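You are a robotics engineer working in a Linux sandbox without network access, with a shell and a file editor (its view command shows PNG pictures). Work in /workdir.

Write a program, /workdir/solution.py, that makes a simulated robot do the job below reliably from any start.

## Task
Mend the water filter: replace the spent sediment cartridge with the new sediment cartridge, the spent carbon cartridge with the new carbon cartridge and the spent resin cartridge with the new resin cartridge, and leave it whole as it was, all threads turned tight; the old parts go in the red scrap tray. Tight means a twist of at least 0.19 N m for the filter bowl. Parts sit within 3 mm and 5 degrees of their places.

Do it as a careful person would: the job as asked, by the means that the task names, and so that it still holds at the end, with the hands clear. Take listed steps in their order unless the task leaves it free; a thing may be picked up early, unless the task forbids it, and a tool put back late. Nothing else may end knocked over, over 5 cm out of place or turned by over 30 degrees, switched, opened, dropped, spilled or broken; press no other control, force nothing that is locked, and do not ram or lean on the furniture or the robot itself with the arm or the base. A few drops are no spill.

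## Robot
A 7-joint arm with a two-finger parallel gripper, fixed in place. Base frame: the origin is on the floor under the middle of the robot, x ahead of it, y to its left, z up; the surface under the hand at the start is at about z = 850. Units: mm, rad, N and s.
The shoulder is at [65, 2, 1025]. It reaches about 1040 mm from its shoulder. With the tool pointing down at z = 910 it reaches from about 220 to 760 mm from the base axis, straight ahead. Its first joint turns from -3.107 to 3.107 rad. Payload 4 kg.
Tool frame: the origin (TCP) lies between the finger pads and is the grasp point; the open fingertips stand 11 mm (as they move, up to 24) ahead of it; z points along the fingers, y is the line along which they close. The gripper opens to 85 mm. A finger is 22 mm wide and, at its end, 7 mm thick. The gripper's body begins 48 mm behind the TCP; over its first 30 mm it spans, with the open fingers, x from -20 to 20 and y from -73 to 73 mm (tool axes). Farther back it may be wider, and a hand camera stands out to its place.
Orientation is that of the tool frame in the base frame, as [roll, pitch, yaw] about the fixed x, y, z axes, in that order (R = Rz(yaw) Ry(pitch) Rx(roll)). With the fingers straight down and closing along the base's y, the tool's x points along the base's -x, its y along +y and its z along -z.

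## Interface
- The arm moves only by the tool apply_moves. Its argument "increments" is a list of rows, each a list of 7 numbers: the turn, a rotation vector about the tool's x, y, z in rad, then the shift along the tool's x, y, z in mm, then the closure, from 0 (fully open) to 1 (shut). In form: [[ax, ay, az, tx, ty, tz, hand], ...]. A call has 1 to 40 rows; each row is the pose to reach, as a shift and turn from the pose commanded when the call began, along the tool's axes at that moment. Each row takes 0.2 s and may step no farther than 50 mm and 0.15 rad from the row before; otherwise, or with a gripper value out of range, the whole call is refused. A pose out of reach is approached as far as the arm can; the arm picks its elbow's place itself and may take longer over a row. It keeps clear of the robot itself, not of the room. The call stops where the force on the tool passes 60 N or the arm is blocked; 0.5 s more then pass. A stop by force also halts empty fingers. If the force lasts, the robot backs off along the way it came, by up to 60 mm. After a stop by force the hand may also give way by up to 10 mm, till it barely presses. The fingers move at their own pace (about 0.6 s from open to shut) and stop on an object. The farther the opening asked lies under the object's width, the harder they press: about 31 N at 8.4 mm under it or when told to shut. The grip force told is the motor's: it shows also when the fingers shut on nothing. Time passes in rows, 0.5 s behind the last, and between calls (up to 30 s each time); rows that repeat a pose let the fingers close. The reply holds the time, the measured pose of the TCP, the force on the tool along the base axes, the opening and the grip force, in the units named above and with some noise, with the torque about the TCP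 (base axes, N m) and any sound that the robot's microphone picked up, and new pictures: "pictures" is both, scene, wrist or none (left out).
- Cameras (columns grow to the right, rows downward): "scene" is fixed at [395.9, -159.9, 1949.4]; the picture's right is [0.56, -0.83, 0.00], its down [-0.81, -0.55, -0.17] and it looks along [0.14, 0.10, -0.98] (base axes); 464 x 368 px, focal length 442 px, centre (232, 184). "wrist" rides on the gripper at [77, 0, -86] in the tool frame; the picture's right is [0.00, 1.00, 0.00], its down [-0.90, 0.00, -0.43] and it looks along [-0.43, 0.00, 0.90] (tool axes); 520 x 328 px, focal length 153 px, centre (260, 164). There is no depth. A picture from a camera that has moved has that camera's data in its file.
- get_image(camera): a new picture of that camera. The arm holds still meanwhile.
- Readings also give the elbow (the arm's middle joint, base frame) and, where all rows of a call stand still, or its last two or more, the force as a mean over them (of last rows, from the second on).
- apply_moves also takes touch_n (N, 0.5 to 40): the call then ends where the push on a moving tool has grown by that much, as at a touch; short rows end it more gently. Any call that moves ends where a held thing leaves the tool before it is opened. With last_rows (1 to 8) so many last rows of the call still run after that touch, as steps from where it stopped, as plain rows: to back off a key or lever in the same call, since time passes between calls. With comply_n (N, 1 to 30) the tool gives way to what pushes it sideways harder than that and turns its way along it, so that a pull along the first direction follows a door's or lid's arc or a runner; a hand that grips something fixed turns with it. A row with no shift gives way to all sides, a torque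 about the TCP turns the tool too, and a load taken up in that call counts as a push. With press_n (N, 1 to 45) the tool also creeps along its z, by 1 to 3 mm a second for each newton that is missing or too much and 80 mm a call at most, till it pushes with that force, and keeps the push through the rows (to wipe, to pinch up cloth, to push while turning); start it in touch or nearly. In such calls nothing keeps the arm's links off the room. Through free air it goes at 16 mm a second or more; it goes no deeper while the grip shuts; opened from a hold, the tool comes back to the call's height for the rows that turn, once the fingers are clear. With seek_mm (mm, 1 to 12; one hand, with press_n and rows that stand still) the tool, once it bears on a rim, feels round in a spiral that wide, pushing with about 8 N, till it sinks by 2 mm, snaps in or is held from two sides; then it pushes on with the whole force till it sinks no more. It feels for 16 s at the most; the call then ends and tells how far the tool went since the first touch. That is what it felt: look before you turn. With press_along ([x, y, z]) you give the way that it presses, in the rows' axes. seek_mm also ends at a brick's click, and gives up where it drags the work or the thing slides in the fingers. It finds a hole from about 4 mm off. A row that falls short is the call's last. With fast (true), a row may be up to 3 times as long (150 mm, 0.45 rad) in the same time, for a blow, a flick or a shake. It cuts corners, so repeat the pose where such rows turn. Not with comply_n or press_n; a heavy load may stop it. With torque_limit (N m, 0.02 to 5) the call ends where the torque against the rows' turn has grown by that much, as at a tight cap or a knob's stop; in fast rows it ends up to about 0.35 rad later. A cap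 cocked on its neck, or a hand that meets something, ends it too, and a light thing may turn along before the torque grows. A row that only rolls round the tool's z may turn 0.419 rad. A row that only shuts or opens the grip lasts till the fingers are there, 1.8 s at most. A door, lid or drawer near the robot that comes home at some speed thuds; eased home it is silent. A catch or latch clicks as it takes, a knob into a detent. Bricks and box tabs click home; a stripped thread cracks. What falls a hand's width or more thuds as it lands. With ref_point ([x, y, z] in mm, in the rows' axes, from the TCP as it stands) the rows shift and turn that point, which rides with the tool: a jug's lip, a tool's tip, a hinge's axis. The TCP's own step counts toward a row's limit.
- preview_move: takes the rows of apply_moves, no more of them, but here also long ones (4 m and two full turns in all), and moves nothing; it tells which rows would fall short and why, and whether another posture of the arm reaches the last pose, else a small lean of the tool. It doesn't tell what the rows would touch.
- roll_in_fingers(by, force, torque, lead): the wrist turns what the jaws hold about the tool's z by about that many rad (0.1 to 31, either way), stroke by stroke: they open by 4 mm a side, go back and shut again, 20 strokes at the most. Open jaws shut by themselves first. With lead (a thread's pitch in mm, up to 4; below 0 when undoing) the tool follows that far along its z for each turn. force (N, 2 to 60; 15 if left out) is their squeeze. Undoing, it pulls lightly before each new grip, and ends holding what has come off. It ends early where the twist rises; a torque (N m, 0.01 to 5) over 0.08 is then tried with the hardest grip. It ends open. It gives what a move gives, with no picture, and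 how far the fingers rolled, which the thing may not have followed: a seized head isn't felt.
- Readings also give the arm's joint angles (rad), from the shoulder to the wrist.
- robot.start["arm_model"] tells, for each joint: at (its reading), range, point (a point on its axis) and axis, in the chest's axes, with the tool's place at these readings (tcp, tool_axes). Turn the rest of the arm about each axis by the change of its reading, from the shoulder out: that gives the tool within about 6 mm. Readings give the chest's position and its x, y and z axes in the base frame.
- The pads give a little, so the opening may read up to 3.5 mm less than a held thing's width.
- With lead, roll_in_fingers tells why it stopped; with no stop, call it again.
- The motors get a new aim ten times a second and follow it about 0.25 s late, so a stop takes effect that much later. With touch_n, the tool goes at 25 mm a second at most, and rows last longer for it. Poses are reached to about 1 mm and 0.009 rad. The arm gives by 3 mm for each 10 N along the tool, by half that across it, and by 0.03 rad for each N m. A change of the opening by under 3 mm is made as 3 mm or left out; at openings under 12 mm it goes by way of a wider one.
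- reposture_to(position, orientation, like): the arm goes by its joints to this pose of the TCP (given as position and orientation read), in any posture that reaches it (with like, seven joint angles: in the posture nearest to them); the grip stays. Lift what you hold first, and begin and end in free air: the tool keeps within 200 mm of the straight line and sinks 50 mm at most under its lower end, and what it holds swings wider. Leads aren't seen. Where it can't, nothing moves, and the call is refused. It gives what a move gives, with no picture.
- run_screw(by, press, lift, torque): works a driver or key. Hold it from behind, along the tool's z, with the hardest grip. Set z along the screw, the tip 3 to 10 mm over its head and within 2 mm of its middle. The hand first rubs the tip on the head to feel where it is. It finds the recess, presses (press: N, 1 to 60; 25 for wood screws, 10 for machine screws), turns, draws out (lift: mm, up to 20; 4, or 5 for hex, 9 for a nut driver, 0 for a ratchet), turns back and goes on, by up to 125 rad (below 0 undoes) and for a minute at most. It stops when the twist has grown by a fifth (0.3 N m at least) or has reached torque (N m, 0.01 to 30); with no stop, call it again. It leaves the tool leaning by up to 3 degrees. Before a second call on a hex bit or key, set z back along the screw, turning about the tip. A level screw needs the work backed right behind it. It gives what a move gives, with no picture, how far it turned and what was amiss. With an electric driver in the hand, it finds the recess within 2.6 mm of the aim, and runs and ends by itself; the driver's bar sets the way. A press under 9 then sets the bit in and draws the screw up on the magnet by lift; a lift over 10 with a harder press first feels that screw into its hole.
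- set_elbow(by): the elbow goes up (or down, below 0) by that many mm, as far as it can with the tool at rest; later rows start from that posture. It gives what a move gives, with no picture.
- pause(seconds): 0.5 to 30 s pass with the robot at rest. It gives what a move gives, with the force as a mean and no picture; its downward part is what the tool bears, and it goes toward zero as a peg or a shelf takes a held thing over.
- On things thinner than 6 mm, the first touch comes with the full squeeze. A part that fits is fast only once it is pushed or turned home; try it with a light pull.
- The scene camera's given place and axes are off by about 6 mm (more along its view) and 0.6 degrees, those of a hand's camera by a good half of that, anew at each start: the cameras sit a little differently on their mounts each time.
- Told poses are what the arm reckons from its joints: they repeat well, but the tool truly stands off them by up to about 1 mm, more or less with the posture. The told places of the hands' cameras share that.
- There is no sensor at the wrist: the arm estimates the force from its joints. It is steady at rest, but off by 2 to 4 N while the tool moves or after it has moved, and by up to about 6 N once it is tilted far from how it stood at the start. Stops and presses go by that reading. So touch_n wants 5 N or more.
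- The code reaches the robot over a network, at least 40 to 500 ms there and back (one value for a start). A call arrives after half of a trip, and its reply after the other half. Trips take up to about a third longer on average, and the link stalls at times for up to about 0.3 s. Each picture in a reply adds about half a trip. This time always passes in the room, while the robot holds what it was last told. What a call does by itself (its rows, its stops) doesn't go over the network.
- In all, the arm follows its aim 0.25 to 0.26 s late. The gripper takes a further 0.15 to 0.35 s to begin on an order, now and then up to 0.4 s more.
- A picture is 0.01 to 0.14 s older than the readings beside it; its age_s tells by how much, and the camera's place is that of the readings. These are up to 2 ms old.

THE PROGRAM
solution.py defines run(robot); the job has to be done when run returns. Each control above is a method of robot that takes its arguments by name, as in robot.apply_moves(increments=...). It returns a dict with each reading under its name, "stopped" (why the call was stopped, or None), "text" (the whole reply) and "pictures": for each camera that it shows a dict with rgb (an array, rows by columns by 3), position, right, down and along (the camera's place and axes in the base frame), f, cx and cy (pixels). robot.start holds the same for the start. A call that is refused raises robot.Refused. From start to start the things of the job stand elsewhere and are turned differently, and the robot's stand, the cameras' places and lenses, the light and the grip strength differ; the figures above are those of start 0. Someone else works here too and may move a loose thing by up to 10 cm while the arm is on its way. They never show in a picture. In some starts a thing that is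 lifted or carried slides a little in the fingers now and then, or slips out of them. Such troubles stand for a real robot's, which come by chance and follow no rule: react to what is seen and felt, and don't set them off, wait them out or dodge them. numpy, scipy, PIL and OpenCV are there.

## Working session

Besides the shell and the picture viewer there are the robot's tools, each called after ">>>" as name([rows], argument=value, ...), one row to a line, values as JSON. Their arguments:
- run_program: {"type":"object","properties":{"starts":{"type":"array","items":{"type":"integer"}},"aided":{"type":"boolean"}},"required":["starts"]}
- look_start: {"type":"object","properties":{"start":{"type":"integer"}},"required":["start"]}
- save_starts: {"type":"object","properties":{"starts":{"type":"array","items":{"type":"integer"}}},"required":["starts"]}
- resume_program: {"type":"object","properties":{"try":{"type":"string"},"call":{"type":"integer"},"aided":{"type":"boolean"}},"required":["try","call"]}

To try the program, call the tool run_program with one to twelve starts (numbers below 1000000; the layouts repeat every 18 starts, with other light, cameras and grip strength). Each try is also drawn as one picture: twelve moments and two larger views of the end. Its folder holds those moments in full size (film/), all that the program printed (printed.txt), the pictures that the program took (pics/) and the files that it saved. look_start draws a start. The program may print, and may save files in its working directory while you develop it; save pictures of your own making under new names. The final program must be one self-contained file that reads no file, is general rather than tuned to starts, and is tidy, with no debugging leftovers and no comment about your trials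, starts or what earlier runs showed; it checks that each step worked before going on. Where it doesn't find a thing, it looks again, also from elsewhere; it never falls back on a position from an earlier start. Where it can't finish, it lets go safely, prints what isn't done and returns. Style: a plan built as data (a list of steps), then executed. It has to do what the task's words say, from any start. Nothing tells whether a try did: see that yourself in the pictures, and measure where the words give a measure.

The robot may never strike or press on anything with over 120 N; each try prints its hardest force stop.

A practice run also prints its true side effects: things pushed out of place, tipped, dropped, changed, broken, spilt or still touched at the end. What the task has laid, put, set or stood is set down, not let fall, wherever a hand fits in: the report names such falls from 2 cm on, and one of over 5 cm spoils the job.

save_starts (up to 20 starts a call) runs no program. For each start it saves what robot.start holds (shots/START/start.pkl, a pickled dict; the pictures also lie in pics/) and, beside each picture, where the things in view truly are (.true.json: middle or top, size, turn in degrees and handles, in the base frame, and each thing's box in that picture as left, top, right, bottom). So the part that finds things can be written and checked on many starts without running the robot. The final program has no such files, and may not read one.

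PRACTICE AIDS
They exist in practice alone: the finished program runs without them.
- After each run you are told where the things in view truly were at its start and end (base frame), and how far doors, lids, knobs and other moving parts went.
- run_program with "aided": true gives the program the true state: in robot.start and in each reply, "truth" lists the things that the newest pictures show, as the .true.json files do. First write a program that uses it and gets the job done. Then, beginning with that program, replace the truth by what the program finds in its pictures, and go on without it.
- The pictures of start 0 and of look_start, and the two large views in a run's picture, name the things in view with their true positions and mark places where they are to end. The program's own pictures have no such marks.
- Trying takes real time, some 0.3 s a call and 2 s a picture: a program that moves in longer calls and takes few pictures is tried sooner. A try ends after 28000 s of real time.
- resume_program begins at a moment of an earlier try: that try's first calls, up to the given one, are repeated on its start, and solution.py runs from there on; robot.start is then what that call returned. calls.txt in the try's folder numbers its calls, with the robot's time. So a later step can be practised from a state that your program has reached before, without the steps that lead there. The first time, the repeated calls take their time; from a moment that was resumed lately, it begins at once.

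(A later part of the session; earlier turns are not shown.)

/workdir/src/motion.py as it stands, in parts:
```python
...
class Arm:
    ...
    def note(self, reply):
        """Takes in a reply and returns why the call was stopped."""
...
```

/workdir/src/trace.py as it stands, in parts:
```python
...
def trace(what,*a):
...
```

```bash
        """Takes the empty hand to where its camera looks down on p."""
        heading = self.arm.azimuth(p) + twist
        spot = point(p, height) - 25 * direction(heading)
        spot = self.arm.around(self.arm.azimuth(spot), np.clip(self.arm.radius(spot), 300, 800), height)
        self.arm.set_opening(FULL_OPEN)
        self.arm.travel(Pose(spot, orient(heading)))

    def overlook(self, azimuth):
        """Pictures of the bench in this direction, from high up."""
        self.arm.set_opening(FULL_OPEN)
        self.arm.travel(Pose(self.arm.around(azimuth, 400, BENCH + 330), orient(azimuth, 0.25)))
        return self.eyes.survey()

    def outlooks(self, p):
        """Pictures from one place after another, first toward p."""
        for aside in (0, 0.5, -0.5, 1.0, -1.0):
            yield self.overlook(self.arm.azimuth(p) + aside)

    def clutter(self, but):
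        things = [(p.shape, p.pose) for p in self.parts if p.pose and p is not but]
        things += [(FILTER_BULK, self.filter.at_height(BENCH)), (TRAY, self.tray)]
        clutter = Clutter(self.eyes.recent, self.arm.shoulder)
        if but.pose and but is not self.held:
            clutter.leave_out(but.shape, but.pose)
        clutter.add(things)
        return clutter

    def find_tray(self, views):
        lies = [upright(BENCH * UP, a) for a in np.arange(30) * np.pi / 30]
        for view in views:
            if self.tray:
                found = fit(TRAY, self.tray, [view], [6, 6, 0, 0, 0, 0.06])
                if found.support > 0.5 and found.count > 40:
                    self.tray = found.pose
                    return
            for _, pose in search(TRAY, lies, [view], self.filter.p, 600, step=6, least=0.6)[:1]:
                self.tray = fit(TRAY, pose, [view], [6, 6, 0, 0, 0, 0.06]).pose
                return
        if self.tray is None:
            raise Mishap("the red tray is not to be seen")

    def find_filter_again(self, views):
        """Refits the filter to the pegs and collars of the bowls that are on it."""
        row = Row(BOWL, self.mounted)
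        spread = [3, 3, 0.3, 0, 0, 0.03]
        best = fit(row, self.filter, views, spread)
        if best.support < 0.55:
            lies = [upright(SEAT * UP, self.filter.heading + a) for a in np.arange(-0.7, 0.71, 0.04)]
            starts = search(row, lies, views[-1:], self.filter.p, 160, step=3, least=0.03)[:6]
            best = max([best] + [fit(row, pose, views, spread) for _, pose in starts], key=lambda f: f.count)
        trace("filter", self, best)
        if best.support < 0.5 or best.count < 40:
            raise Mishap("the filter is not to be seen")
        self.move_filter(best.pose.at_height(SEAT))

    def move_filter(self, pose):
        for part in self.parts:
            if part.pose and part is not self.held and self.on_filter(part):
                part.pose = pose @ self.filter.inverse() @ part.pose
        self.filter = pose

    def on_filter(self, part):
        x, y, z = self.filter.inverse().place(part.pose.p)
        return stands(part.pose) and abs(wrap(2 * np.pi * x / PITCH)) < 0.5 and abs(y) < 6 and abs(x) < 90 and z > -6

    def measure(self, part, views, span=20):
        """Refits a part near where it was last seen; returns whether it is there."""
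        pose, shape = part.pose, part.shape
        lie = Pose(pose.p[2] * UP, pose.R)
        starts = [pose] + [p for _, p in search(shape, [lie], views[-1:], pose.p, span, step=2, least=0.1)[:2]]
        if not part.round:
            spread = [4, 4, 5, 0.01, 0.02, 0.05]
        elif stands(pose):
            spread = [4, 4, 3, 0, 0, 0]
        else:
            spread = [5, 5, 4, 0.12, 0.12, 0.12]
        best = max((fit(shape, start, views, spread) for start in starts), key=lambda f: f.count)
        trace("measure", self, part, best)
        if best.support < 0.42 or best.count < 20 * len(views):
            return False
        part.pose = best.pose
        return True

    def candidates(self, part, views, fallen):
        known = [middle_of(p.shape, p.pose) for p in self.parts if p.pose and p is not part and p.round == part.round]
        found = search(part.shape, part.lies(fallen), views, self.arm.shoulder, 920, least=0.22)
        return [pose for _, pose in found
                if all(norm((middle_of(part.shape, pose) - other)[:2]) > 28 for other in known + part.misses)]

    def locate(self, part):
        """Seeks a part whose place is not known, and looks at what it finds from close by."""
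        near = self.filter.p if self.whereabouts is None else self.whereabouts
        part.misses = []
        for views in self.outlooks(near):
            for pose in self.candidates(part, views, fallen=True)[:3]:
                if self.inspect(part, pose):
                    return
                part.misses.append(middle_of(part.shape, pose))
        raise Mishap(f"the {part.name} is not to be seen")

    def inspect(self, part, pose):
        """Looks down on a place; returns whether the part is there, and notes how it lies."""
        self.go_over(middle_of(part.shape, pose))
        views = self.eyes.survey()[:1]
        around = middle_of(part.shape, pose)
        found = search(part.shape, part.lies(True), views, around, 45, step=3, least=0.2)
        trace("inspect", self, part, found)
        for _, part.pose in found[:2]:
            if self.measure(part, views):
                if not stands(part.pose) or part.pose.p[2] > BENCH + 9:
                    self.study_fallen(part, views)
                elif part.shape is not BOWL and part.round and self.bore(part.pose.place(92 * UP), UP, views) < 0.6:
                    part.pose = part.pose.turned([np.pi, 0, 0], middle_of(part.shape, part.pose))
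                return True
        part.pose = None
        return False

    def study_fallen(self, part, views):
        """Looks at a fallen part from both ends: for its true height, and for the bore in a cartridge's foot."""
        middle = middle_of(part.shape, part.pose)
        lengthwise = bearing(part.pose.axis if part.round and not stands(part.pose) else part.pose.R[:, 0])
        for heading in (lengthwise, lengthwise + np.pi):
            spot = point(middle + 70 * direction(heading), BENCH + 210)
            twist = np.clip(wrap(heading - self.arm.azimuth(spot)), -2.3, 2.3)
            if 300 < self.arm.radius(spot) < 800:
                self.arm.travel(Pose(spot, orient(self.arm.azimuth(spot) + twist)))
                views = views + self.eyes.survey()[:1]
        loose = fit(part.shape, part.pose, views, [10, 10, 12, 0.25, 0.25, 0.25], reaches=(8, 6, 5, 3, 2, 1.5))
        if loose.support > 0.4:
            part.pose = loose.pose
        if part.round and part.shape is not BOWL and not stands(part.pose):
            foot = self.bore(part.pose.p, -part.pose.axis, views)
            top = self.bore(part.pose.place(part.shape.height * UP), part.pose.axis, views)
            trace("bore", foot, top)
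            if top < foot:
                part.pose = part.pose.turned(np.pi * part.pose.R[:, 0], middle_of(part.shape, part.pose))

    @staticmethod
    def bore(centre, normal, views):
        """How bright the middle of a cartridge's end is against the rest of it: low at the bore."""
        a = unit(np.cross(normal, [0.3, 0.5, 0.8]))
        angles = np.arange(12)[:, None] * np.pi / 6
        ring = np.cos(angles) * a + np.sin(angles) * np.cross(normal, a)
        facing = [(unit(v.camera.p - centre) @ normal, k) for k, v in enumerate(views)
                  if v.sees(centre + 12 * ring).min() > 0.9]
        cos, best = max(facing, default=(0, 0))
        if cos < 0.2:
            return 0.8
        value, project = views[best].hsv[2], views[best].project
        return float(np.median(sample(value, project(centre + 1.5 * ring)))
                     / np.median(sample(value, project(centre + 12 * ring))))

    # Choosing how to hold a part and where to put it

    def best_pose(self, part, places, hold, twists, clutter):
        """The cheapest of the places, spun to suit the hand, as (cost, pose)."""
        best = (np.inf, None)
        points = hand_points(part.width + 20)
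        for place, cost in places:
            for pose in part.spins(place, hold, self.arm.azimuth(place.p), twists):
                hand = pose @ hold.inverse()
                total = cost + 6 * abs(self.arm.wrist_angles(hand)[2])
                if total < best[0] and self.arm.reaches(hand, SPARE if clutter else 4):
                    if hand.place(points)[:, 2].min() > BENCH - 0.5:
                        total += 0.5 * clutter.intrusion(hand.place(points)) if clutter else 0
                        best = min(best, (total, pose), key=lambda b: b[0])
        return best

    def best_grasp(self, part, pose, goal, clutter):
        """The best way to take a part that lies at `pose` to the goal, as (cost, hold, hand)."""
        best = (np.inf, None, None)
        places = goal.places(part, clutter)
        seated = pose is part.pose and self.on_filter(part)
        for hold, awkward in part.holds(pose):
            if awkward > best[0] or ((seated or goal.fitted) and hold.axis[2] > -np.cos(0.5)):
                continue
            cost, source = self.best_pose(part, [(pose, awkward)], hold, *((OnFilter.twists, None) if seated
                                                                           else (ANY_TWIST, clutter)))
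            if cost < best[0]:
                cost += self.best_pose(part, places, hold, goal.twists, None if goal.fitted else clutter)[0]
                if cost < best[0]:
                    best = (cost, hold, source @ hold.inverse())
        return best

    def can_stand_up(self, part, pose, clutter):
        return any(self.best_pose(part, [(pose, 0)], hold, ANY_TWIST, clutter)[0] < 40
                   for hold, _ in part.holds(pose) if abs(hold.axis[2]) > 0.4)

    def choose_grasp(self, part, goal):
        """Straight to the goal if that can be done; else by way of the bench."""
        clutter = self.clutter(part)
        ways = [(goal, 0)]
        if part.round:
            ways += [(self.bench, 150)] + ([] if stands(part.pose) else [(LaidOnBench(self), 250)])
        best = (np.inf, None, None)
        for way, detour in ways:
            if detour < best[0]:
                cost, _, hand = self.best_grasp(part, part.pose, way, clutter)
                best = min(best, (cost + detour, way, hand), key=lambda b: b[0])
        trace("grasp", self, part, best)
        if best[1] is None:
            raise Mishap(f"the {part.name} is out of reach")
        return best[1:]

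    # Handling

    def approach(self, part, hand):
        """Brings the open fingers round a part, checking on the way that it is still there."""
        planned = part.pose

        def aim(lift):
            now, was = middle_of(part.shape, part.pose), middle_of(part.shape, planned)
            along = 0 if part.round and stands(planned) else 2 if part.round else 0
            swing = wrap(bearing(part.pose.R[:, along]) - bearing(planned.R[:, along]))
            target = hand.turned(swing * UP, was).shifted(now - was)
            return target.at_height(max(target.p[2], min(hand.p[2], BENCH + 28)) + lift)

        top = part.pose.place(part.shape.hull())[:, 2].max()
        above = top + 30 - hand.p[2]
        self.arm.set_opening(FULL_OPEN)
        self.arm.travel(aim(above + 55))
        views = []
        for lift in (above, 0):
            views.append(self.look())
            if not self.measure(part, views):
                self.lose(part)
            self.arm.set_opening(part.width + 18)
            if lift:
                self.arm.move(aim(lift))
        self.arm.move(aim(above), tolerance=0.8)
        if self.arm.feel(aim(0), step=5) and self.arm.pose.p[2] > aim(0).p[2] + 5:
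            raise Mishap(f"something is in the way of the {part.name}")
        if stands(part.pose) and not self.measure(part, [self.look()], span=8):
            self.lose(part)

    def lose(self, part):
        self.whereabouts = part.pose.p
        if not self.on_filter(part):
            part.pose = None
        raise Mishap(f"the {part.name} is not where it was")

    def close_on(self, part):
        self.arm.open_to(0)
        if abs(self.arm.opening - part.width) > 4:
            self.arm.open_to(part.width + 18)
            self.lose(part)
        self.take_hold(part)

    def take_hold(self, part):
        hold = self.arm.pose.inverse() @ part.pose
        self.held, self.hold = part, hold.shifted([0, -hold.place(part.grip_height * UP)[1], 0])
        self.arm.set_opening(0)
        self.arm.load_width = part.width
        self.look()

    def carry(self, pose, how="move", **options):
        """Moves the hand so that the held part comes to a pose."""
        return getattr(self.arm, how)(pose @ self.hold.inverse(), self.hold.p, **options)

    def lift(self, by, step=12.0):
        self.carry((self.arm.pose @ self.hold).shifted(by * UP), step=step)

    def put(self, goal):
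        """Sets the held part down at the goal by touch, and lets go."""
        part = self.held
        for _ in range(4):
            clutter = None if goal.fitted else self.clutter(part)
            place = self.best_pose(part, goal.places(part, clutter), self.hold, goal.twists, clutter)[1]
            if place is None:
                break
            floor = CARRY_HEIGHT + (0 if stands(place) and stands(part.pose) else 30)
            self.carry(place.at_height(floor), "travel", floor=floor)
            view = self.look()
            self.eyes.recent = self.eyes.recent[-5:] + [view]
            place = goal.review(part, place, view)
            trace("place", self, part, place)
            if place and self.lower(part, place, goal):
                return self.release()
        raise Mishap(f"there is no way to put the {part.name} down")

    def lower(self, part, place, goal):
        """Returns whether the held part has come to rest at its place; if not, it is lifted again."""
        def height():
            self.look()
            return part.pose.p[2] - place.p[2]

        clear = goal.guided + 9 if goal.fitted else 22
        self.carry(place.shifted(clear * UP))
        self.look()
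        self.carry(place.shifted(clear * UP), tolerance=0.6 if goal.fitted else 2)
        touched = clear > 40 and self.carry(place.shifted(20 * UP), "feel", step=5)
        touched = touched or self.carry(place.shifted(-8 * UP), "feel", step=2.5)
        if height() > 4:
            touched = self.carry(place.shifted(-8 * UP), "feel", step=2.5)
            if height() > 4 and goal.fitted:
                self.arm.press_down(12, seek_mm=5)
                self.carry((self.arm.pose @ self.hold).at_height(place.p[2] - 8), "feel", step=2.5)
        trace("lower", self, part, place, touched)
        if touched and height() < (4 if goal.fitted else 8):
            if goal.fitted:
                self.arm.press_down(goal.push)
            return True
        self.lift(clear + 10 - height())
        return False

    def release(self):
        """Opens, rises, and looks at how the part has stayed."""
        part, self.held = self.held, None
        part.pose = self.arm.pose @ self.hold
        if stands(part.pose):
            part.pose = upright(part.pose.p, part.pose.heading)
        self.arm.open_to(part.width + 14)
        top = part.pose.place(part.shape.hull())[:, 2].max()
        self.arm.move(self.arm.pose.at_height(top + 45), step=15)
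        self.arm.set_opening(FULL_OPEN)
        self.arm.move(self.arm.pose.shifted(25 * UP))
        if not self.measure(part, [self.look()]):
            self.whereabouts, part.pose = part.pose.p, None

    def bring(self, part, goal):
        """Gets a part to its goal from wherever it is, if need be in stages."""
        for _ in range(5):
            way = goal
            if self.held is not part:
                if part.pose is None:
                    self.locate(part)
                if goal.holds(part):
                    return
                way, hand = self.choose_grasp(part, goal)
                self.approach(part, hand)
                self.close_on(part)
                self.lift(20)
            self.put(way)
        if not (part.pose and goal.holds(part)):
            raise Mishap(f"the {part.name} does not stay where it is put")

    def recover(self, mishap):
        """Makes ready to try again."""
        if isinstance(mishap, Dropped):
            self.whereabouts = self.arm.pose.p
            self.held.pose, self.held = None, None
        self.arm.move(self.arm.pose.at_height(max(self.arm.pose.p[2], BENCH + 210)))


# ----------------------------------------------------------------------------
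# The steps of the job
# ----------------------------------------------------------------------------

class Job(Workshop):
    def station(self, kind):
        return OnFilter(self, self.offsets[kind], SEAT, guided=18, push=15)

    def find_things(self):
        """Finds the filter by its bar, and the red tray."""
        azimuth = self.arm.azimuth(self.arm.pose.p)
        self.arm.settle_posture(Pose(self.arm.around(azimuth, 380, BENCH + 330), orient(azimuth)))
        lies = [upright(BAR_SEAT * UP, a) for a in np.arange(45) * np.pi / 45]
        for views in self.outlooks(self.arm.pose.p):
            found = search(BAR, lies, views, self.arm.shoulder, 900, least=0.62)
            if found:
                self.filter = found[0][1].at_height(SEAT)
                return self.find_tray(self.overlook(self.arm.azimuth(self.filter.p)))
        raise Mishap("the filter is not to be seen")

    def calibrate(self):
        """Views of the bar from all round tell where it is and how the cameras sit on their mounts."""
        far, scene = self.overlook(self.arm.azimuth(self.filter.p))
        lies = [upright(BAR_SEAT * UP, self.filter.heading + a) for a in np.arange(-0.8, 0.81, 0.05)]
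        found = search(BAR, lies, [far], self.filter.p, 160, least=0.5)
        if not found:
            raise Mishap("the steady bar is not to be seen")
        bar = fit(BAR, found[0][1], [far], [8, 8, 0, 0, 0, 0.05]).pose
        azimuth, views = self.arm.azimuth(bar.p), [far]
        for twist, aside in ((1.5, 0), (0, 45), (0, -45), (-1.5, 0)):
            spot = point(bar.p + aside * direction(azimuth + np.pi / 2), BENCH + 205)
            self.arm.travel(Pose(spot, orient(azimuth + twist)))
            views.append(self.eyes.look())
        found = fit(BAR, bar, views, [8, 8, 0.5, 0, 0, 0.05], mount_spread=[3, 3, 6, 0.006, 0.006, 0.006],
                    reaches=(10, 8, 6, 4, 3, 2, 1.5, 1.5))
        trace("calibrate", self, found)
        if found.support < 0.65:
            raise Mishap("the views of the steady bar do not agree")
        self.eyes.mount["wrist"] = found.mount
        self.bar.pose, self.filter = found.pose, found.pose.at_height(SEAT)
        self.eyes.mount["scene"] = self.scene_mount(scene)
        self.eyes.recent = [far, scene]
        for part in self.new.values():
            part.pose = next(iter(self.candidates(part, [far, scene], fallen=False)), None)

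    def scene_mount(self, view):
        """The shift of the scene camera that puts the bar where the wrist camera found it."""
        lie = Pose(BAR_SEAT * UP, self.bar.pose.R)
        for _, pose in search(BAR, [lie], [view], self.bar.pose.p, 40, step=2, least=0.5)[:1]:
            off = self.bar.pose.p - fit(BAR, pose, [view], [4, 4, 0, 0, 0, 0.02]).pose.p
            mount = np.concatenate([view.camera.R.T @ (view.camera.p + off - view.told.p), np.zeros(3)])
            view.remount(mount)
            return mount
        return self.eyes.mount["scene"]

    def take_bar_off(self):
        self.bring(self.bar, self.bench)

    def tell_stations_apart(self):
        """The caps of the spent cartridges show their colours through the bowls."""
        self.go_over(self.filter.p)
        view = self.look()
        self.find_filter_again([view])
        ring = 14 * direction(np.arange(24) * np.pi / 12) + 92 * UP
        offsets = np.array(self.mounted)
        r, g, b = np.array([np.median(sample(view.rgb, view.project(self.filter.place(ring + [x, 0, 0]))), axis=0)
                            for x in offsets]).T
        picks = {"sediment": np.argmax(b / r), "carbon": np.argmax(g * g / (r * b)), "resin": np.argmax(r / g)}
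        trace("stations", r, g, b, picks)
        if len(set(picks.values())) < 3:
            raise Mishap("the cartridges' colours are unclear")
        for kind, k in picks.items():
            self.offsets[kind] = offsets[k]
            self.bowls[kind].pose = self.spent[kind].pose = self.station(kind).pose()

    def grip_bowl_upright(self, kind):
        """Puts the fingers round a bowl on its neck, with the tool on the thread's axis."""
        bowl = self.bowls[kind]
        self.approach(bowl, Pose(bowl.pose.place(bowl.grip_height * UP), orient(self.arm.azimuth(bowl.pose.p))))
        self.arm.move(Pose(bowl.pose.place(bowl.grip_height * UP), orient(self.arm.azimuth(bowl.pose.p))),
                      tolerance=0.6)
        self.arm.open_to(0)

    def unscrew(self, kind):
        bowl, station = self.bowls[kind], self.station(kind)
        self.overlook(self.arm.azimuth(self.filter.p))
        self.go_over(station.pose().p)
        self.find_filter_again([self.look()])
        self.grip_bowl_upright(kind)
        hold = self.arm.pose.inverse() @ bowl.pose
        for _ in range(3):
            stopped, _ = self.arm.roll(by=-24, force=30, lead=-THREAD_LEAD, torque=1.5)
            if "come off" in stopped:
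                break
        else:
            raise Mishap(f"the {bowl.name} does not come off")
        self.mounted.remove(self.offsets[kind])
        bowl.pose = self.arm.pose @ hold
        self.take_hold(bowl)
        self.lift(6)
        centred = station.pose().at_height(bowl.pose.p[2] + 6)
        spun = bowl.spins(centred, self.hold, self.arm.azimuth(centred.p), station.twists)[0]
        self.carry(upright(centred.p, (self.arm.pose @ self.hold).heading), step=5)
        self.carry(spun, "travel", floor=centred.p[2])
        self.arm.raise_elbow()
        self.carry(spun.at_height(CARRY_HEIGHT), step=12)

    def take_bowl_off(self, kind):
        if self.offsets[kind] in self.mounted:
            self.unscrew(kind)
        self.bring(self.bowls[kind], self.bench)

    def scrap_spent(self, kind):
        if not self.held:
            self.find_tray(self.overlook(self.arm.azimuth(self.filter.p)))
        self.bring(self.spent[kind], InTray(self))

    def seat_new(self, kind):
        part = self.new[kind]
        if not self.held and part.pose and not self.on_filter(part):
            self.whereabouts = part.pose.p
            self.inspect(part, part.pose)
        self.bring(part, self.station(kind))

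    def put_bowl_on(self, kind):
        bowl = self.bowls[kind]
        self.bring(bowl, OnFilter(self, self.offsets[kind], SEAT + THREAD_RUN, guided=86, push=6))

    def tighten_bowl(self, kind):
        bowl = self.bowls[kind]
        self.grip_bowl_upright(kind)
        for _ in range(3):
            stopped, _ = self.arm.roll(by=24, force=30, lead=THREAD_LEAD, torque=TIGHT)
            if stopped:
                break
        self.arm.move(self.arm.pose.shifted(55 * UP), step=12)
        self.go_over(bowl.pose.p, height=BENCH + 190)
        self.arm.raise_elbow()
        bowl.pose = self.station(kind).pose()
        if not self.measure(bowl, [self.look()]) or "torque asked for" not in stopped or bowl.pose.p[2] > SEAT + 2.5:
            raise Mishap(f"the {bowl.name} is not tight")
        self.mounted.append(self.offsets[kind])

    def put_bar_on(self):
        if not self.held:
            self.overlook(self.arm.azimuth(self.filter.p))
        self.bring(self.bar, OnFilter(self, 0.0, BAR_SEAT, guided=13, push=6))

    def withdraw(self):
        self.overlook(self.arm.azimuth(self.filter.p))

    def let_go_safely(self):
        if self.held:
            self.put(self.bench if stands(self.held.pose) else LaidOnBench(self))
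        self.arm.move(self.arm.pose.at_height(max(self.arm.pose.p[2], BENCH + 260)))
        self.arm.open_to(FULL_OPEN)


# ----------------------------------------------------------------------------
# The plan
# ----------------------------------------------------------------------------

@dataclass(frozen=True)
class Step:
    title: str
    action: object
    arguments: tuple = ()
    tries: int = 6


def build_plan():
    plan = [Step("find the filter and the scrap tray", Job.find_things),
            Step("calibrate the cameras", Job.calibrate),
            Step("take the steady bar off", Job.take_bar_off),
            Step("tell the stations apart", Job.tell_stations_apart)]
    for kind in KINDS:
        plan += [Step(f"unscrew the {kind} bowl and stand it aside", Job.take_bowl_off, (kind,)),
                 Step(f"put the spent {kind} cartridge in the scrap tray", Job.scrap_spent, (kind,)),
                 Step(f"seat the new {kind} cartridge", Job.seat_new, (kind,)),
                 Step(f"put the {kind} bowl back", Job.put_bowl_on, (kind,)),
                 Step(f"screw the {kind} bowl tight", Job.tighten_bowl, (kind,))]
    return plan + [Step("put the steady bar back", Job.put_bar_on),
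                   Step("take the hand clear", Job.withdraw)]


def execute(job, step, robot):
    """Does a step, trying again after a mishap; returns whether it worked."""
    mishap = None
    for _ in range(step.tries):
        try:
            trace("step", job, step)
            if mishap:
                job.recover(mishap)
            step.action(job, *step.arguments)
            return True
        except (Mishap, robot.Refused) as error:
            mishap = error
            print(f"{step.title}: {error}")
    return False


def run(robot):
    job, plan = Job(robot), build_plan()
    for done, step in enumerate(plan):
        if not execute(job, step, robot):
            execute(job, Step("let go safely", Job.let_go_safely, tries=3), robot)
            print("Not done: " + "; ".join(later.title for later in plan[done:]))
            return
    print("The filter is mended.")
E
python3 - <<'E'
s=open('/workdir/src/parts.py').read()
s=s.replace('''    def holds(self):
        """Ways to hold it, as (its pose in the tool frame, how awkward that is)."""''','''    def holds(self, pose):
        """Ways to hold it when it lies at `pose`, as (its pose in the tool frame, how awkward that is)."""''')
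s=s.replace("if stands(self.pose):","if stands(pose):").replace("if self.pose.axis[2] < -0.7","if pose.axis[2] < -0.7").replace("BENCH + 28 - self.pose.place","BENCH + 28 - pose.place")
open('/workdir/src/parts.py','w').write(s)
s=open('/workdir/src/goals.py').read()
s=s.replace("def __init__(self, job, offset, height, guided):","def __init__(self, job, offset, height, guided, push):").replace("""threaded onto something
""","""threaded onto something
        self.push = push       # the force that presses it home
""").replace("def spots(self, clutter, room, reserve=None)","def spots(self, clutter, room)")
open('/workdir/src/goals.py','w').write(s)
s=open('/workdir/src/eyes.py').read()
s=s.replace("def __init__(self, views, things, centre):","def __init__(self, views, centre):")
s=s.replace('''        bare = self.tops == 0
''','''        self.bare = self.tops == 0
''').replace("            bare &= cv2","            self.bare &= cv2")
s=s.replace('''        for shape, pose in things:
            self.tops = np.maximum(self.tops, self.heights_of(shape, pose))
        self.room = self.CELL * cv2.distanceTransform((bare & (self.tops == 0)).astype(np.uint8), cv2.DIST_L2, 5)
''','''
    def add(self, things):
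        """Puts in known things, and works out how much bare wood there is round each cell."""
        for shape, pose in things:
            self.tops = np.maximum(self.tops, self.heights_of(shape, pose))
        free = (self.bare & (self.tops == 0)).astype(np.uint8)
        self.room = self.CELL * cv2.distanceTransform(free, cv2.DIST_L2, 5)
''')
s=s.replace('''    def room_at(self, points):
        return sample(self.room, self.index(points))

''','')
open('/workdir/src/eyes.py','w').write(s)
E
cat > src/trace.py <<'E'
_LOG=open('log.txt','w'); _T={}; _N=[0]
def _f(v,n=1): return '['+' '.join('%.*f'%(n,x) for x in np.ravel(v))+']'
def _P(p): return 'None' if p is None else _f(p.p)+(' h%.1f'%np.degrees(p.heading) if p.axis[2]>.9999 else ' ax'+_f(p.axis,3))
def _err(name,shape,pose):
    name='filter bowl' if 'bowl' in name else name
    ts=[t for t in _T.get('truth',[]) if t['name']==name and 'centre' in t]
    if not ts: return ''
    m=pose.place(shape.height/2*UP); t=min(ts,key=lambda t:norm(m-t['centre']))
    return ' ERR'+_f(m-t['centre'])+' tilt%s'%t['tilt']
def trace(what,*a):
    w=lambda *s: (print('%6.1f'%_T.get('clock',0),what,*s,file=_LOG),_LOG.flush())
    if what=='arm':
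        arm=a[0]; r=arm.reply; _T['clock']=r['clock']
        if r is _T.get('last'): return
        _T['last']=r; _N[0]+=1
        heard=[l for l in r['text'].split('\n') if 'heard' in l or 'sound' in l or 'since the first' in l or 'short' in l]
        if not r.get('pictures'): w('#%d'%(_N[0]-1),_f(arm.pose.p),'z'+_f(arm.pose.axis,2),'o%.1f'%arm.opening,'F'+_f(r['contact_force'],0),'q'+_f(arm.joints,2),(r['stopped'] or '')[:110],r.get('fingers rolled',''),*[h[:200] for h in heard])
    elif what=='view':
        if a[2].get('truth'): _T['truth']=a[2]['truth']
        _T['pic']=_T.get('pic',0)+1; w('#%d'%(_N[0]-1),a[1],'pic',_T['pic'])
    elif what=='step': w('=====',a[1].title)
    elif what=='hold':
        j,b,e=a; w(j.held.name,'%.2f %d'%(b.support,b.count),'chg',_f(j.held.pose.p-e.p),'hold',_P(j.hold),_err(j.held.name,j.held.shape,j.held.pose))
    elif what=='filter': w('%.2f %d'%(a[1].support,a[1].count),_P(a[1].pose),'chg',_f(a[1].pose.p-a[0].filter.p),[_f(a[1].pose.p[:2]-t['centre'][:2]) for t in _T.get('truth',[]) if t['name']=='water filter base'])
    elif what=='measure': w(a[1].name,'%.2f %d'%(a[2].support,a[2].count),_P(a[2].pose),_err(a[1].name,a[1].shape,a[2].pose))
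    elif what=='inspect': w(a[1].name,[('%.2f'%s,_P(p)) for s,p in a[2][:3]])
    elif what=='grasp': w(a[1].name,'%.0f'%a[2][0],type(a[2][1]).__name__,_P(a[2][2]),None if a[2][2] is None else _f(a[0].arm.wrist_angles(a[2][2]),2))
    elif what=='place': w(a[1].name,_P(a[2]))
    elif what=='lower': w(a[1].name,_f(a[1].pose.p-a[2].p),a[3])
    elif what=='calibrate': w('%.2f %d'%(a[1].support,a[1].count),_P(a[1].pose),'MOUNT',_f(a[1].mount,4),_err('steady bar',BAR,a[1].pose))
    else: w(*a)
E
cat > build.py <<'E'
import sys,re
final='final' in sys.argv
names=['head0','geom','view','shapes','motion','eyes','parts','goals','job']
src='\n\n\n'.join(open(f'src/{n}.py').read().strip('\n') for n in names)+'\n'
if final:
    src=re.sub(r'^ *trace\(.*\)\n','',src,flags=re.M).replace('import pickle\n','')
else:
    src+='\n\n'+open('src/trace.py').read()
    for extra in sys.argv[1:]: src+='\n\n'+open(f'src/{extra}.py').read()
open('solution.py','w').write(src); compile(src,'solution.py','exec'); print(len(src.split('\n')),'lines')
E
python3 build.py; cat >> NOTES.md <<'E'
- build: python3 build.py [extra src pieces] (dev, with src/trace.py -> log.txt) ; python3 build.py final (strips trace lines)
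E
```

```text
1658 lines
```

```bash
cd /workdir && wc -l src/*.py && python3 -m pyflakes solution.py 2>&1 | head
```

```text
   72 src/collect.py
   75 src/eyes.py
   83 src/geom.py
  123 src/goals.py
    9 src/head0.py
  600 src/job.py
  240 src/motion.py
   90 src/parts.py
  274 src/shapes.py
   31 src/trace.py
  114 src/view.py
 1711 total
python3.13: No module named pyflakes
```

>>> run_program(starts=[0], aided=true)

```text
start 0: the program crashed; ended at 9 s after 3 calls; force stops 0; side effects: none; picture: runs/009_start0/film.png
truly, at the start (base frame, mm): water filter base middle [585.0, -44.0, 876.0], turned -90.0 degrees; new sediment cartridge middle [685.0, 203.0, 896.0], turned -127.0 degrees; new carbon cartridge middle [538.0, 329.0, 896.0], turned -125.0 degrees; new resin cartridge middle [719.0, 329.0, 896.0], turned -13.0 degrees; steady bar middle [585.0, -44.0, 995.0], turned -90.0 degrees; filter bowl middle [585.0, 38.0, 943.0], turned -90.0 degrees; filter bowl middle [585.0, -44.0, 943.0], turned -90.0 degrees; filter bowl middle [585.0, -126.0, 943.0], turned -90.0 degrees; spent sediment cartridge middle [585.0, 38.0, 932.0], turned -90.0 degrees; spent carbon cartridge middle [585.0, -44.0, 932.0], turned -90.0 degrees; spent resin cartridge middle [585.0, -126.0, 932.0], turned -90.0 degrees; red scrap tray top [605.0, -321.0, 854.0], turned -87.0 degrees; toilet roll middle [335.0, 40.0, 900.0], turned -77.0 degrees; empty shampoo bottle middle [435.0, -140.0, 907.0], turned -93.0 degrees; guest soap middle [335.0, 240.0, 862.0], turned -88.0 degrees
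truly, at the end (base frame, mm): water filter base middle [585.0, -44.0, 876.0], turned -90.0 degrees; new sediment cartridge middle [685.0, 203.0, 896.0], turned -127.0 degrees; new carbon cartridge middle [538.0, 329.0, 896.0], turned -125.0 degrees; new resin cartridge middle [719.0, 329.0, 896.0], turned -13.0 degrees; steady bar middle [585.0, -44.0, 995.0], turned -90.0 degrees; filter bowl middle [585.0, 38.0, 943.0], turned -90.0 degrees; filter bowl middle [585.0, -44.0, 943.0], turned -90.0 degrees; filter bowl middle [585.0, -126.0, 943.0], turned -90.0 degrees; spent sediment cartridge middle [585.0, 38.0, 932.0], turned -90.0 degrees; spent carbon cartridge middle [585.0, -44.0, 932.0], turned -90.0 degrees; spent resin cartridge middle [585.0, -126.0, 932.0], turned -90.0 degrees; red scrap tray top [605.0, -321.0, 854.0], turned -87.0 degrees; toilet roll middle [335.0, 40.0, 900.0], turned -77.0 degrees; empty shampoo bottle middle [435.0, -140.0, 907.0], turned -93.0 degrees; guest soap middle [335.0, 240.0, 862.0], turned -88.0 degrees; nail lamp start button middle [817.0, -51.0, 958.0], slid to -0.0 (shut 0.0, open 3.0)
truly, parts that move: nail lamp start button slides from 0 (shut) to 3 (open) mm: -0 at the start, -0 to -0 on the way, -0 at the end
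Traceback (most recent call last):
  File "solution.py", line 1620, in run
    if not execute(job, step, robot):
           ~~~~~~~^^^^^^^^^^^^^^^^^^
  File "solution.py", line 1609, in execute
    step.action(job, *step.arguments)
    ~~~~~~~~~~~^^^^^^^^^^^^^^^^^^^^^^
  File "solution.py", line 1429, in find_things
    for views in self.outlooks(self.arm.pose.p):
                 ~~~~~~~~~~~~~^^^^^^^^^^^^^^^^^
  File "solution.py", line 1088, in outlooks
    yield self.overlook(self.arm.azimuth(p) + aside)
          ~~~~~~~~~~~~~^^^^^^^^^^^^^^^^^^^^^^^^^^^^^
  File "solution.py", line 1083, in overlook
    return self.eyes.survey()
           ~~~~~~~~~~~~~~~~^^
  File "solution.py", line 756, in survey
    views = [self.look("wrist"), self.look("scene")]
             ~~~~~~~~~^^^^^^^^^
  File "solution.py", line 744, in look
    self.arm.note(reply)
    ~~~~~~~~~~~~~^^^^^^^
  File "solution.py", line 532, in note
    self.pose = Pose(np.array(reply["position"], float),
                              ~~~~~^^^^^^^^^^^^
KeyError: 'position'
```

```bash
cd /workdir && python3 - <<'E'
s=open('src/eyes.py').read()
s=s.replace("        self.arm.note(reply)\n","")
open('src/eyes.py','w').write(s)
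s=open('src/trace.py').read()
s=s.replace("        _T['pic']=_T.get('pic',0)+1;","        _N[0]+=1; _T['pic']=_T.get('pic',0)+1;")
s+='''
_run=run
def run(robot):
    import traceback
    try: _run(robot)
    except Exception:
        print(traceback.format_exc()[-700:].replace('~','').replace('^',''))
'''
open('src/trace.py','w').write(s)
E
python3 build.py
```

```text
1664 lines
```

>>> run_program(starts=[0], aided=true)

```text
start 0: the program ran to its end; ended at 246 s after 109 calls; force stops 0; side effects: pump bottle orange tipped; pump bottle orange was pushed out of place; jewelry tray was pushed out of place; wfilter scrap was pushed out of place; wfilter bowl is still touched; picture: runs/010_start0/film.png
truly, at the start (base frame, mm): water filter base middle [585.0, -44.0, 876.0], turned -90.0 degrees; new sediment cartridge middle [685.0, 203.0, 896.0], turned -127.0 degrees; new carbon cartridge middle [538.0, 329.0, 896.0], turned -125.0 degrees; new resin cartridge middle [719.0, 329.0, 896.0], turned -13.0 degrees; steady bar middle [585.0, -44.0, 995.0], turned -90.0 degrees; filter bowl middle [585.0, 38.0, 943.0], turned -90.0 degrees; filter bowl middle [585.0, -44.0, 943.0], turned -90.0 degrees; filter bowl middle [585.0, -126.0, 943.0], turned -90.0 degrees; spent sediment cartridge middle [585.0, 38.0, 932.0], turned -90.0 degrees; spent carbon cartridge middle [585.0, -44.0, 932.0], turned -90.0 degrees; spent resin cartridge middle [585.0, -126.0, 932.0], turned -90.0 degrees; red scrap tray top [605.0, -321.0, 854.0], turned -87.0 degrees; toilet roll middle [335.0, 40.0, 900.0], turned -77.0 degrees; empty shampoo bottle middle [435.0, -140.0, 907.0], turned -93.0 degrees; guest soap middle [335.0, 240.0, 862.0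], turned -88.0 degrees
truly, at the end (base frame, mm): water filter base middle [691.0, 96.0, 948.0], turned 14.0 degrees; new sediment cartridge middle [685.0, 203.0, 896.0], turned -127.0 degrees; new carbon cartridge middle [538.0, 329.0, 896.0], turned -125.0 degrees; new resin cartridge middle [719.0, 329.0, 896.0], turned -13.0 degrees; steady bar middle [459.0, 211.0, 858.0], turned -94.0 degrees; filter bowl middle [673.0, 91.0, 1055.0], turned 93.0 degrees; filter bowl middle [732.0, 106.0, 1000.0], turned 14.0 degrees; filter bowl middle [794.0, 121.0, 948.0], turned 14.0 degrees; spent sediment cartridge middle [665.0, 89.0, 1042.0], turned 14.0 degrees; spent carbon cartridge middle [727.0, 104.0, 991.0], turned 14.0 degrees; spent resin cartridge middle [789.0, 120.0, 939.0], turned 13.0 degrees; red scrap tray top [596.0, -446.0, 854.0], turned -66.0 degrees; nail lamp start button middle [826.0, -48.0, 958.0], slid to -0.0 (shut 0.0, open 3.0); nail lamp middle [861.0, -14.0, 903.0], turned -94.0 degrees; battery charger middle [845.0, 185.0, 869.0], turned -90.0 degrees; empty shampoo bottle middle [479.0, 128.0, 890.0], turned -4.0 degrees
truly, parts that move: nail lamp start button slides from 0 (shut) to 3 (open) mm: -0 at the start, -0 to -0 on the way, -0 at the end; saturday lid of the weekly pill box turns from 0 (shut) to 120 (open) degrees: -0 at the start, -0 to -0 on the way, -0 at the end; uv sanitizer start button slides from 0 (shut) to 3 (open) mm: -0 at the start, -0 to -0 on the way, -0 at the end
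unscrew the sediment bowl and stand it aside: the arm falls short of its aim
unscrew the sediment bowl and stand it aside: the arm was stopped in row 2: the arm was blocked; the commanded pose is now the measured one
unscrew the sediment bowl and stand it aside: the arm falls short of its aim
unscrew the sediment bowl and stand it aside: the arm was stopped in row 2: the arm was blocked; the commanded pose is now the measured one
unscrew the sediment bowl and stand it aside: the arm falls short of its aim
unscrew the sediment bowl and stand it aside: the arm was stopped in row 2: the arm was blocked; the commanded pose is now the measured one
let go safely: the arm falls short of its aim
let go safely: the arm was stopped in row 2: the arm was blocked; the commanded pose is now the measured one
let go safely: the arm falls short of its aim
Not done: unscrew the sediment bowl and stand it aside; put the spent sediment cartridge in the scrap tray; seat the new sediment cartridge; put the sediment bowl back; screw the sediment bowl tight; unscrew the carbon bowl and stand it aside; put the spent carbon cartridge in the scrap tray; seat the new carbon cartridge; put the carbon bowl back; screw the carbon bowl tight; unscrew the resin bowl and stand it aside; put the spent resin cartridge in the scrap tray; seat the new resin cartridge; put the resin bowl back; screw the resin bowl tight; put the steady bar back; take the hand clear
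```

```bash
cd /workdir && cut -c1-210 runs/010_start0/log.txt | grep -v " view " | head -95
```

```text
   0.0 step ===== find the filter and the scrap tray
   7.7 arm #1 [438.0 37.2 1179.8] z[0.00 -0.00 -1.00] o85.0 F[0 1 0] q[0.07 0.17 -0.03 1.25 0.01 1.73 -0.00]  
   9.3 arm #2 [458.0 39.4 1180.4] z[0.25 0.03 -0.97] o85.0 F[1 -0 -1] q[0.06 0.03 -0.03 1.43 -0.00 1.43 0.01]  
  12.3 arm #5 [458.2 -36.7 1180.2] z[0.25 -0.03 -0.97] o85.0 F[-0 1 -1] q[-0.04 0.02 0.06 1.44 0.00 1.43 0.01]  
  12.3 step ===== calibrate the cameras
  14.0 arm #8 [458.6 -36.9 1179.1] z[0.24 -0.02 -0.97] o85.0 F[-0 -0 -1] q[-0.04 0.03 0.06 1.44 -0.01 1.43 0.01]  
  17.8 arm #11 [582.7 -47.5 1055.6] z[-0.00 0.00 -1.00] o85.0 F[-1 0 -1] q[-0.15 0.53 -0.11 1.12 0.05 1.50 1.46]  
  21.4 arm #13 [586.9 -2.3 1055.1] z[0.00 0.00 -1.00] o85.0 F[-1 -1 -1] q[0.10 0.53 0.20 1.12 -0.10 1.50 -0.01]  
  23.3 arm #15 [579.3 -92.0 1054.9] z[0.00 0.00 -1.00] o85.0 F[-1 1 -1] q[-0.07 0.53 0.21 1.12 -0.11 1.50 0.16]  
  27.0 arm #17 [581.9 -47.2 1054.7] z[-0.00 0.00 -1.00] o85.0 F[0 0 -1] q[0.18 0.55 0.52 1.13 -0.27 1.52 -1.30]  
  27.0 calibrate 0.89 779 [585.1 -44.7 987.0] h90.0 MOUNT [-1.7889 -1.5688 -2.4131 -0.0015 -0.0037 -0.0004]  ERR[0.1 -0.7 0.0] tilt0
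  27.0 step ===== take the steady bar off
  27.0 grasp steady bar 63 OnBench [585.1 -44.7 1013.0] ax[0.000 0.000 -1.000] [0.00 1.37 1.66]
  31.5 arm #19 [584.5 -45.5 1075.0] z[0.00 -0.01 -1.00] o85.0 F[-1 0 -0] q[-0.04 0.53 0.10 1.06 -0.04 1.56 0.43]  
  34.5 arm #20 [584.9 -45.1 1088.1] z[0.00 -0.00 -1.00] o85.0 F[-1 0 -1] q[-0.18 0.54 -0.18 1.00 0.09 1.60 1.59]  
  34.5 measure steady bar 0.94 168 [585.4 -44.8 986.6] h90.0  ERR[0.4 -0.8 -0.4] tilt0
  36.0 arm #22 [585.6 -44.5 1033.0] z[-0.00 -0.00 -1.00] o52.3 F[-0 0 -1] q[-0.19 0.55 -0.18 1.16 0.10 1.44 1.59]  
  36.0 measure steady bar 0.95 328 [585.2 -44.7 986.7] h90.0  ERR[0.3 -0.7 -0.3] tilt0
  37.1 arm #24 [585.7 -44.3 1033.0] z[-0.00 0.00 -1.00] o52.3 F[0 -0 -1] q[-0.18 0.55 -0.18 1.16 0.10 1.44 1.58]  
  38.0 arm #25 [584.7 -45.3 1031.9] z[-0.00 0.00 -1.00] o52.3 F[-0 -0 -0] q[-0.19 0.55 -0.18 1.17 0.10 1.44 1.59]  
  39.0 arm #26 [585.3 -44.5 1033.0] z[0.00 0.01 -1.00] o52.3 F[-1 0 -1] q[-0.19 0.55 -0.19 1.17 0.09 1.43 1.59]  
  40.6 arm #27 [585.5 -44.4 1011.7] z[-0.01 0.00 -1.00] o52.3 F[-1 2 -1] q[-0.19 0.56 -0.18 1.21 0.10 1.38 1.58]  
  40.6 measure steady bar 0.93 123 [585.3 -44.8 987.1] h90.0  ERR[0.3 -0.7 0.1] tilt0
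  42.5 arm #29 [585.4 -44.5 1012.1] z[-0.00 0.00 -1.00] o33.9 F[-1 1 -1] q[-0.19 0.56 -0.18 1.21 0.10 1.38 1.58]  
  42.5 hold steady bar 0.98 86 chg [-0.1 0.1 -0.4] hold [-0.1 -0.0 25.4] ax[-0.006 -0.003 -1.000]  ERR[0.3 -0.7 -0.3] tilt0
  43.8 arm #31 [585.3 -44.6 1032.3] z[-0.00 0.00 -1.00] o33.9 F[-0 1 -2] q[-0.19 0.55 -0.18 1.16 0.10 1.44 1.58]  
  46.9 arm #32 [467.9 179.8 1039.7] z[-0.00 -0.01 -1.00] o33.9 F[0 -0 -1] q[0.25 0.36 -0.24 1.45 0.09 1.35 1.07]  
  46.9 hold steady bar 0.89 87 chg [-0.1 0.3 -2.7] hold [0.2 -0.1 28.1] ax[0.015 -0.002 -1.000]  ERR[0.7 -0.0 -0.4] tilt0
  46.9 place steady bar [468.0 179.9 850.0] h90.0
  49.0 arm #34 [468.3 179.4 900.0] z[0.00 0.01 -1.00] o33.9 F[-1 1 -2] q[0.24 0.49 -0.23 1.74 0.12 0.92 1.04]  
  49.0 hold steady bar 0.96 92 chg [-0.1 -0.2 0.1] hold [0.0 -0.2 28.0] ax[0.000 -0.002 -1.000]  ERR[0.2 -0.3 -0.0] tilt1
  50.1 arm #36 [468.5 179.7 899.8] z[-0.00 0.01 -1.00] o33.9 F[-0 1 -2] q[0.25 0.50 -0.23 1.73 0.13 0.93 1.04]  
  53.1 arm #37 [468.4 179.9 877.9] z[-0.00 0.00 -1.00] o33.9 F[-0 1 -0] q[0.26 0.53 -0.22 1.75 0.14 0.87 1.02] stopped in row 12: the force on the tool changed by as much as was asked; the commanded pose now li
  53.1 hold steady bar 0.97 88 chg [0.3 -0.1 -0.3] hold [-0.1 0.1 28.3] ax[-0.002 -0.003 -1.000]  ERR[0.5 -0.2 -0.4] tilt0
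  53.1 lower steady bar [0.5 -0.1 -0.4] True
  53.1 hold steady bar 0.97 87 chg [0.1 0.0 -0.1] hold [-0.1 0.2 28.4] ax[-0.003 -0.003 -1.000]  ERR[0.6 -0.2 -0.5] tilt0
  54.5 arm #40 [468.4 179.9 877.9] z[-0.00 0.00 -1.00] o48.4 F[-0 1 -0] q[0.26 0.53 -0.22 1.75 0.14 0.87 1.02]  
  55.9 arm #41 [468.6 180.1 910.6] z[0.00 -0.00 -1.00] o48.4 F[-2 1 -3] q[0.25 0.48 -0.23 1.71 0.13 0.97 1.03]  
  57.4 arm #42 [468.8 180.9 935.6] z[-0.00 -0.00 -1.00] o85.0 F[-1 -0 -1] q[0.25 0.46 -0.24 1.66 0.12 1.05 1.05]  
  57.4 measure steady bar 0.99 177 [468.5 179.5 849.5] h89.9  ERR[0.5 -0.5 -0.5] tilt0
  57.4 step ===== tell the stations apart
  61.7 arm #44 [560.0 -43.3 1080.1] z[0.00 0.00 -1.00] o85.0 F[0 0 -1] q[0.00 0.46 0.16 1.15 -0.07 1.53 0.06]  
  61.7 filter 0.96 230 [585.3 -44.7 885.9] h90.0 chg [0.1 0.0 -0.1] ['[0.3 -0.7]']
  61.7 stations [135.57617  80.2796   78.00987] [108.133224 114.81137   95.74271 ] [ 97.08629  89.29188 127.93042] {'sediment': np.int64(2), 'carbon': np.int64(1), 'resin': np.int64(0)}
  61.7 step ===== unscrew the sediment bowl and stand it aside
  63.8 arm #46 [457.8 -33.7 1179.9] z[0.25 -0.03 -0.97] o85.0 F[0 -0 -1] q[0.05 0.02 0.14 1.44 0.00 1.43 0.00]  
  65.9 arm #49 [560.6 36.0 1080.0] z[-0.00 0.01 -1.00] o85.0 F[0 1 -1] q[0.11 0.46 0.09 1.15 -0.04 1.53 0.03]  
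  65.9 filter 0.94 208 [585.4 -44.7 885.9] h90.0 chg [0.2 0.0 -0.1] ['[0.4 -0.7]']
  67.4 arm #51 [585.2 37.7 1084.2] z[-0.00 -0.01 -1.00] o85.0 F[-1 1 -2] q[0.12 0.53 0.09 1.03 -0.04 1.59 0.03]  
  67.4 measure sediment bowl 0.96 80 [585.0 37.2 885.1] h90.0  ERR[0.0 -0.8 -1.4] tilt0
  68.9 arm #53 [585.7 37.2 1028.3] z[0.00 -0.00 -1.00] o68.2 F[-1 1 0] q[0.12 0.54 0.08 1.19 -0.04 1.41 0.03]  
  68.9 measure sediment bowl 0.96 159 [584.7 37.2 884.3] h90.0  ERR[-0.3 -0.8 -2.2] tilt0
  70.0 arm #55 [584.3 37.3 1027.3] z[-0.00 0.01 -1.00] o68.2 F[-1 1 -1] q[0.11 0.54 0.08 1.19 -0.05 1.42 0.04]  
  70.9 arm #56 [584.3 37.3 1027.3] z[0.00 -0.00 -1.00] o68.2 F[-1 0 -1] q[0.12 0.53 0.08 1.20 -0.04 1.41 0.03]  
  73.7 arm #57 [584.2 36.7 976.1] z[-0.00 -0.01 -1.00] o68.2 F[-0 2 0] q[0.12 0.57 0.08 1.31 -0.04 1.27 0.03]  
  73.7 measure sediment bowl 0.95 79 [585.4 37.1 884.7] h90.0  ERR[0.4 -0.9 -1.8] tilt0
  74.8 arm #59 [585.9 37.3 977.2] z[0.00 0.00 -1.00] o68.2 F[-0 2 -1] q[0.11 0.56 0.08 1.31 -0.04 1.27 0.04]  
  75.7 arm #60 [585.7 37.3 976.2] z[0.00 0.00 -1.00] o68.2 F[-0 1 -1] q[0.11 0.56 0.08 1.31 -0.04 1.26 0.04]  
  76.7 arm #61 [585.2 36.6 977.1] z[-0.01 0.00 -1.00] o68.2 F[-0 1 -1] q[0.11 0.57 0.08 1.29 -0.05 1.28 0.04]  
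  78.5 arm #62 [585.1 37.1 977.5] z[-0.01 0.00 -1.00] o49.9 F[-2 2 2] q[0.11 0.57 0.08 1.29 -0.05 1.29 0.04]  
 140.4 arm #63 [585.3 37.6 983.5] z[0.01 -0.01 -1.00] o74.1 F[0 1 -2] q[-0.32 0.68 -0.76 1.28 0.47 1.36 2.97]  -12.741
 177.3 arm #64 [585.4 38.9 991.6] z[0.01 -0.00 -1.00] o49.9 F[-1 1 -2] q[-0.33 0.67 -0.77 1.26 0.46 1.38 2.97] it has come off its thread and is still held -6.283
 177.3 hold sediment bowl 0.83 68 chg [0.9 -2.4 -0.7] hold [0.9 -2.0 93.4] ax[-0.008 0.025 -1.000]  ERR[0.3 -0.9 -1.3] tilt1
 178.4 arm #66 [584.3 39.2 997.7] z[0.01 -0.00 -1.00] o49.9 F[-0 0 -2] q[-0.33 0.67 -0.78 1.25 0.46 1.40 2.97]  
 179.4 arm #67 [586.5 37.2 997.6] z[-0.00 0.03 -1.00] o49.9 F[-2 0 -2] q[-0.35 0.68 -0.79 1.23 0.44 1.40 3.00]  
 183.2 arm #68 [584.9 37.0 997.8] z[0.03 -0.01 -1.00] o50.3 F[-0 0 -1] q[-0.11 0.55 -0.33 1.29 0.19 1.29 1.27]  
 186.7 arm #69 [585.2 37.9 996.7] z[-0.02 -0.02 -1.00] o49.9 F[0 2 -5] q[0.15 0.57 0.12 1.24 -0.05 1.36 -0.45]  
 189.3 arm #70 [585.8 38.0 996.3] z[-0.02 0.01 -1.00] o49.9 F[0 2 -9] q[0.26 0.58 0.35 1.24 -0.20 1.38 -1.35]  
 192.9 arm #71 [585.8 37.1 1110.6] z[-0.04 -0.00 -1.00] o49.1 F[-1 1 -21] q[0.23 0.57 0.36 0.88 -0.19 1.75 -1.38]  
 193.8 arm #72 [585.7 37.3 1108.9] z[-0.03 0.00 -1.00] o49.1 F[-1 1 -21] q[0.23 0.56 0.36 0.91 -0.19 1.72 -1.38]  
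 198.4 arm #73 [431.4 -298.6 1105.8] z[-0.02 -0.01 -1.00] o49.1 F[-0 0 -20] q[-0.50 0.40 0.27 1.17 -0.08 1.59 0.17]  
 199.4 arm #74 [432.6 -300.3 1107.5] z[-0.02 -0.01 -1.00] o49.1 F[-1 0 -22] q[-0.50 0.41 0.27 1.15 -0.09 1.60 0.17]  
 199.4 hold sediment bowl 0.13 11 chg [0.0 0.0 0.0] hold [0.9 -2.0 93.4] ax[-0.008 0.025 -1.000]  ERR[17.5 -12.4 7.5] tilt40
 199.4 place sediment bowl None
 202.7 arm #76 [329.8 -221.2 1109.1] z[-0.02 -0.02 -1.00] o49.1 F[-0 -0 -23] q[-0.43 0.08 0.26 1.57 0.00 1.49 0.10]  
 202.7 hold sediment bowl 0.07 6 chg [0.0 0.0 0.0] hold [0.9 -2.0 93.4] ax[-0.008 0.025 -1.000]  ERR[16.9 -11.6 8.2] tilt39
 202.7 place sediment bowl None
 206.8 arm #78 [473.4 12.1 1107.1] z[-0.01 -0.03 -1.00] o49.1 F[-0 1 -22] q[-0.00 0.25 -0.07 1.38 0.05 1.53 0.06]  
 206.8 hold sediment bowl 0.11 9 chg [0.0 0.0 0.0] hold [0.9 -2.0 93.4] ax[-0.008 0.025 -1.000]  ERR[20.5 2.6 7.2] tilt40
 206.8 place sediment bowl None
 210.1 arm #80 [690.8 94.2 1102.5] z[0.10 -0.01 -1.00] o49.1 F[-2 -0 -19] q[0.14 0.84 -0.07 0.40 0.08 1.81 0.08]  
 211.0 arm #81 [691.2 94.3 1101.9] z[0.11 -0.01 -0.99] o49.1 F[-2 -0 -17] q[0.14 0.82 -0.07 0.44 0.08 1.78 0.08]  
 212.0 arm #82 [692.0 94.8 1101.9] z[0.11 -0.01 -0.99] o49.1 F[-2 0 -17] q[0.15 0.82 -0.07 0.43 0.08 1.78 0.08]  
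 212.0 step ===== unscrew the sediment bowl and stand it aside
 212.9 arm #83 [692.0 94.8 1101.9] z[0.11 -0.01 -0.99] o49.1 F[-2 1 -17] q[0.15 0.82 -0.07 0.43 0.08 1.78 0.08]  
 214.6 arm #84 [691.5 95.1 1101.4] z[0.11 -0.01 -0.99] o49.1 F[-0 0 -18] q[0.15 0.81 -0.07 0.46 0.08 1.76 0.07]  
 216.1 arm #85 [691.5 94.6 1101.5] z[0.11 -0.01 -0.99] o49.1 F[-2 0 -14] q[0.14 0.82 -0.07 0.44 0.08 1.78 0.08] stopped in row 2: the arm was blocked; the commanded pose is now the measured one 
 216.1 step ===== unscrew the sediment bowl and stand it aside
 217.0 arm #86 [691.5 94.5 1101.5] z[0.11 -0.01 -0.99] o49.1 F[-2 1 -15] q[0.14 0.82 -0.07 0.44 0.08 1.78 0.08]  
 218.7 arm #87 [691.1 94.9 1101.2] z[0.10 -0.01 -0.99] o49.1 F[-2 -1 -18] q[0.14 0.82 -0.07 0.43 0.08 1.78 0.08]  
 219.7 arm #88 [691.2 94.7 1101.3] z[0.11 -0.01 -0.99] o49.1 F[-2 0 -17] q[0.14 0.82 -0.07 0.43 0.08 1.78 0.07]  
 220.6 arm #89 [691.6 94.7 1101.4] z[0.10 -0.01 -0.99] o49.1 F[-2 -0 -17] q[0.15 0.83 -0.07 0.42 0.08 1.79 0.07]  
 220.6 step ===== unscrew the sediment bowl and stand it aside
 221.6 arm #90 [691.6 94.8 1101.4] z[0.10 -0.01 -0.99] o49.1 F[-2 -0 -17] q[0.15 0.83 -0.06 0.42 0.08 1.79 0.07]  
 223.3 arm #91 [691.5 94.2 1101.3] z[0.11 -0.02 -0.99] o49.1 F[-2 -1 -18] q[0.15 0.81 -0.06 0.45 0.08 1.77 0.08]  
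```

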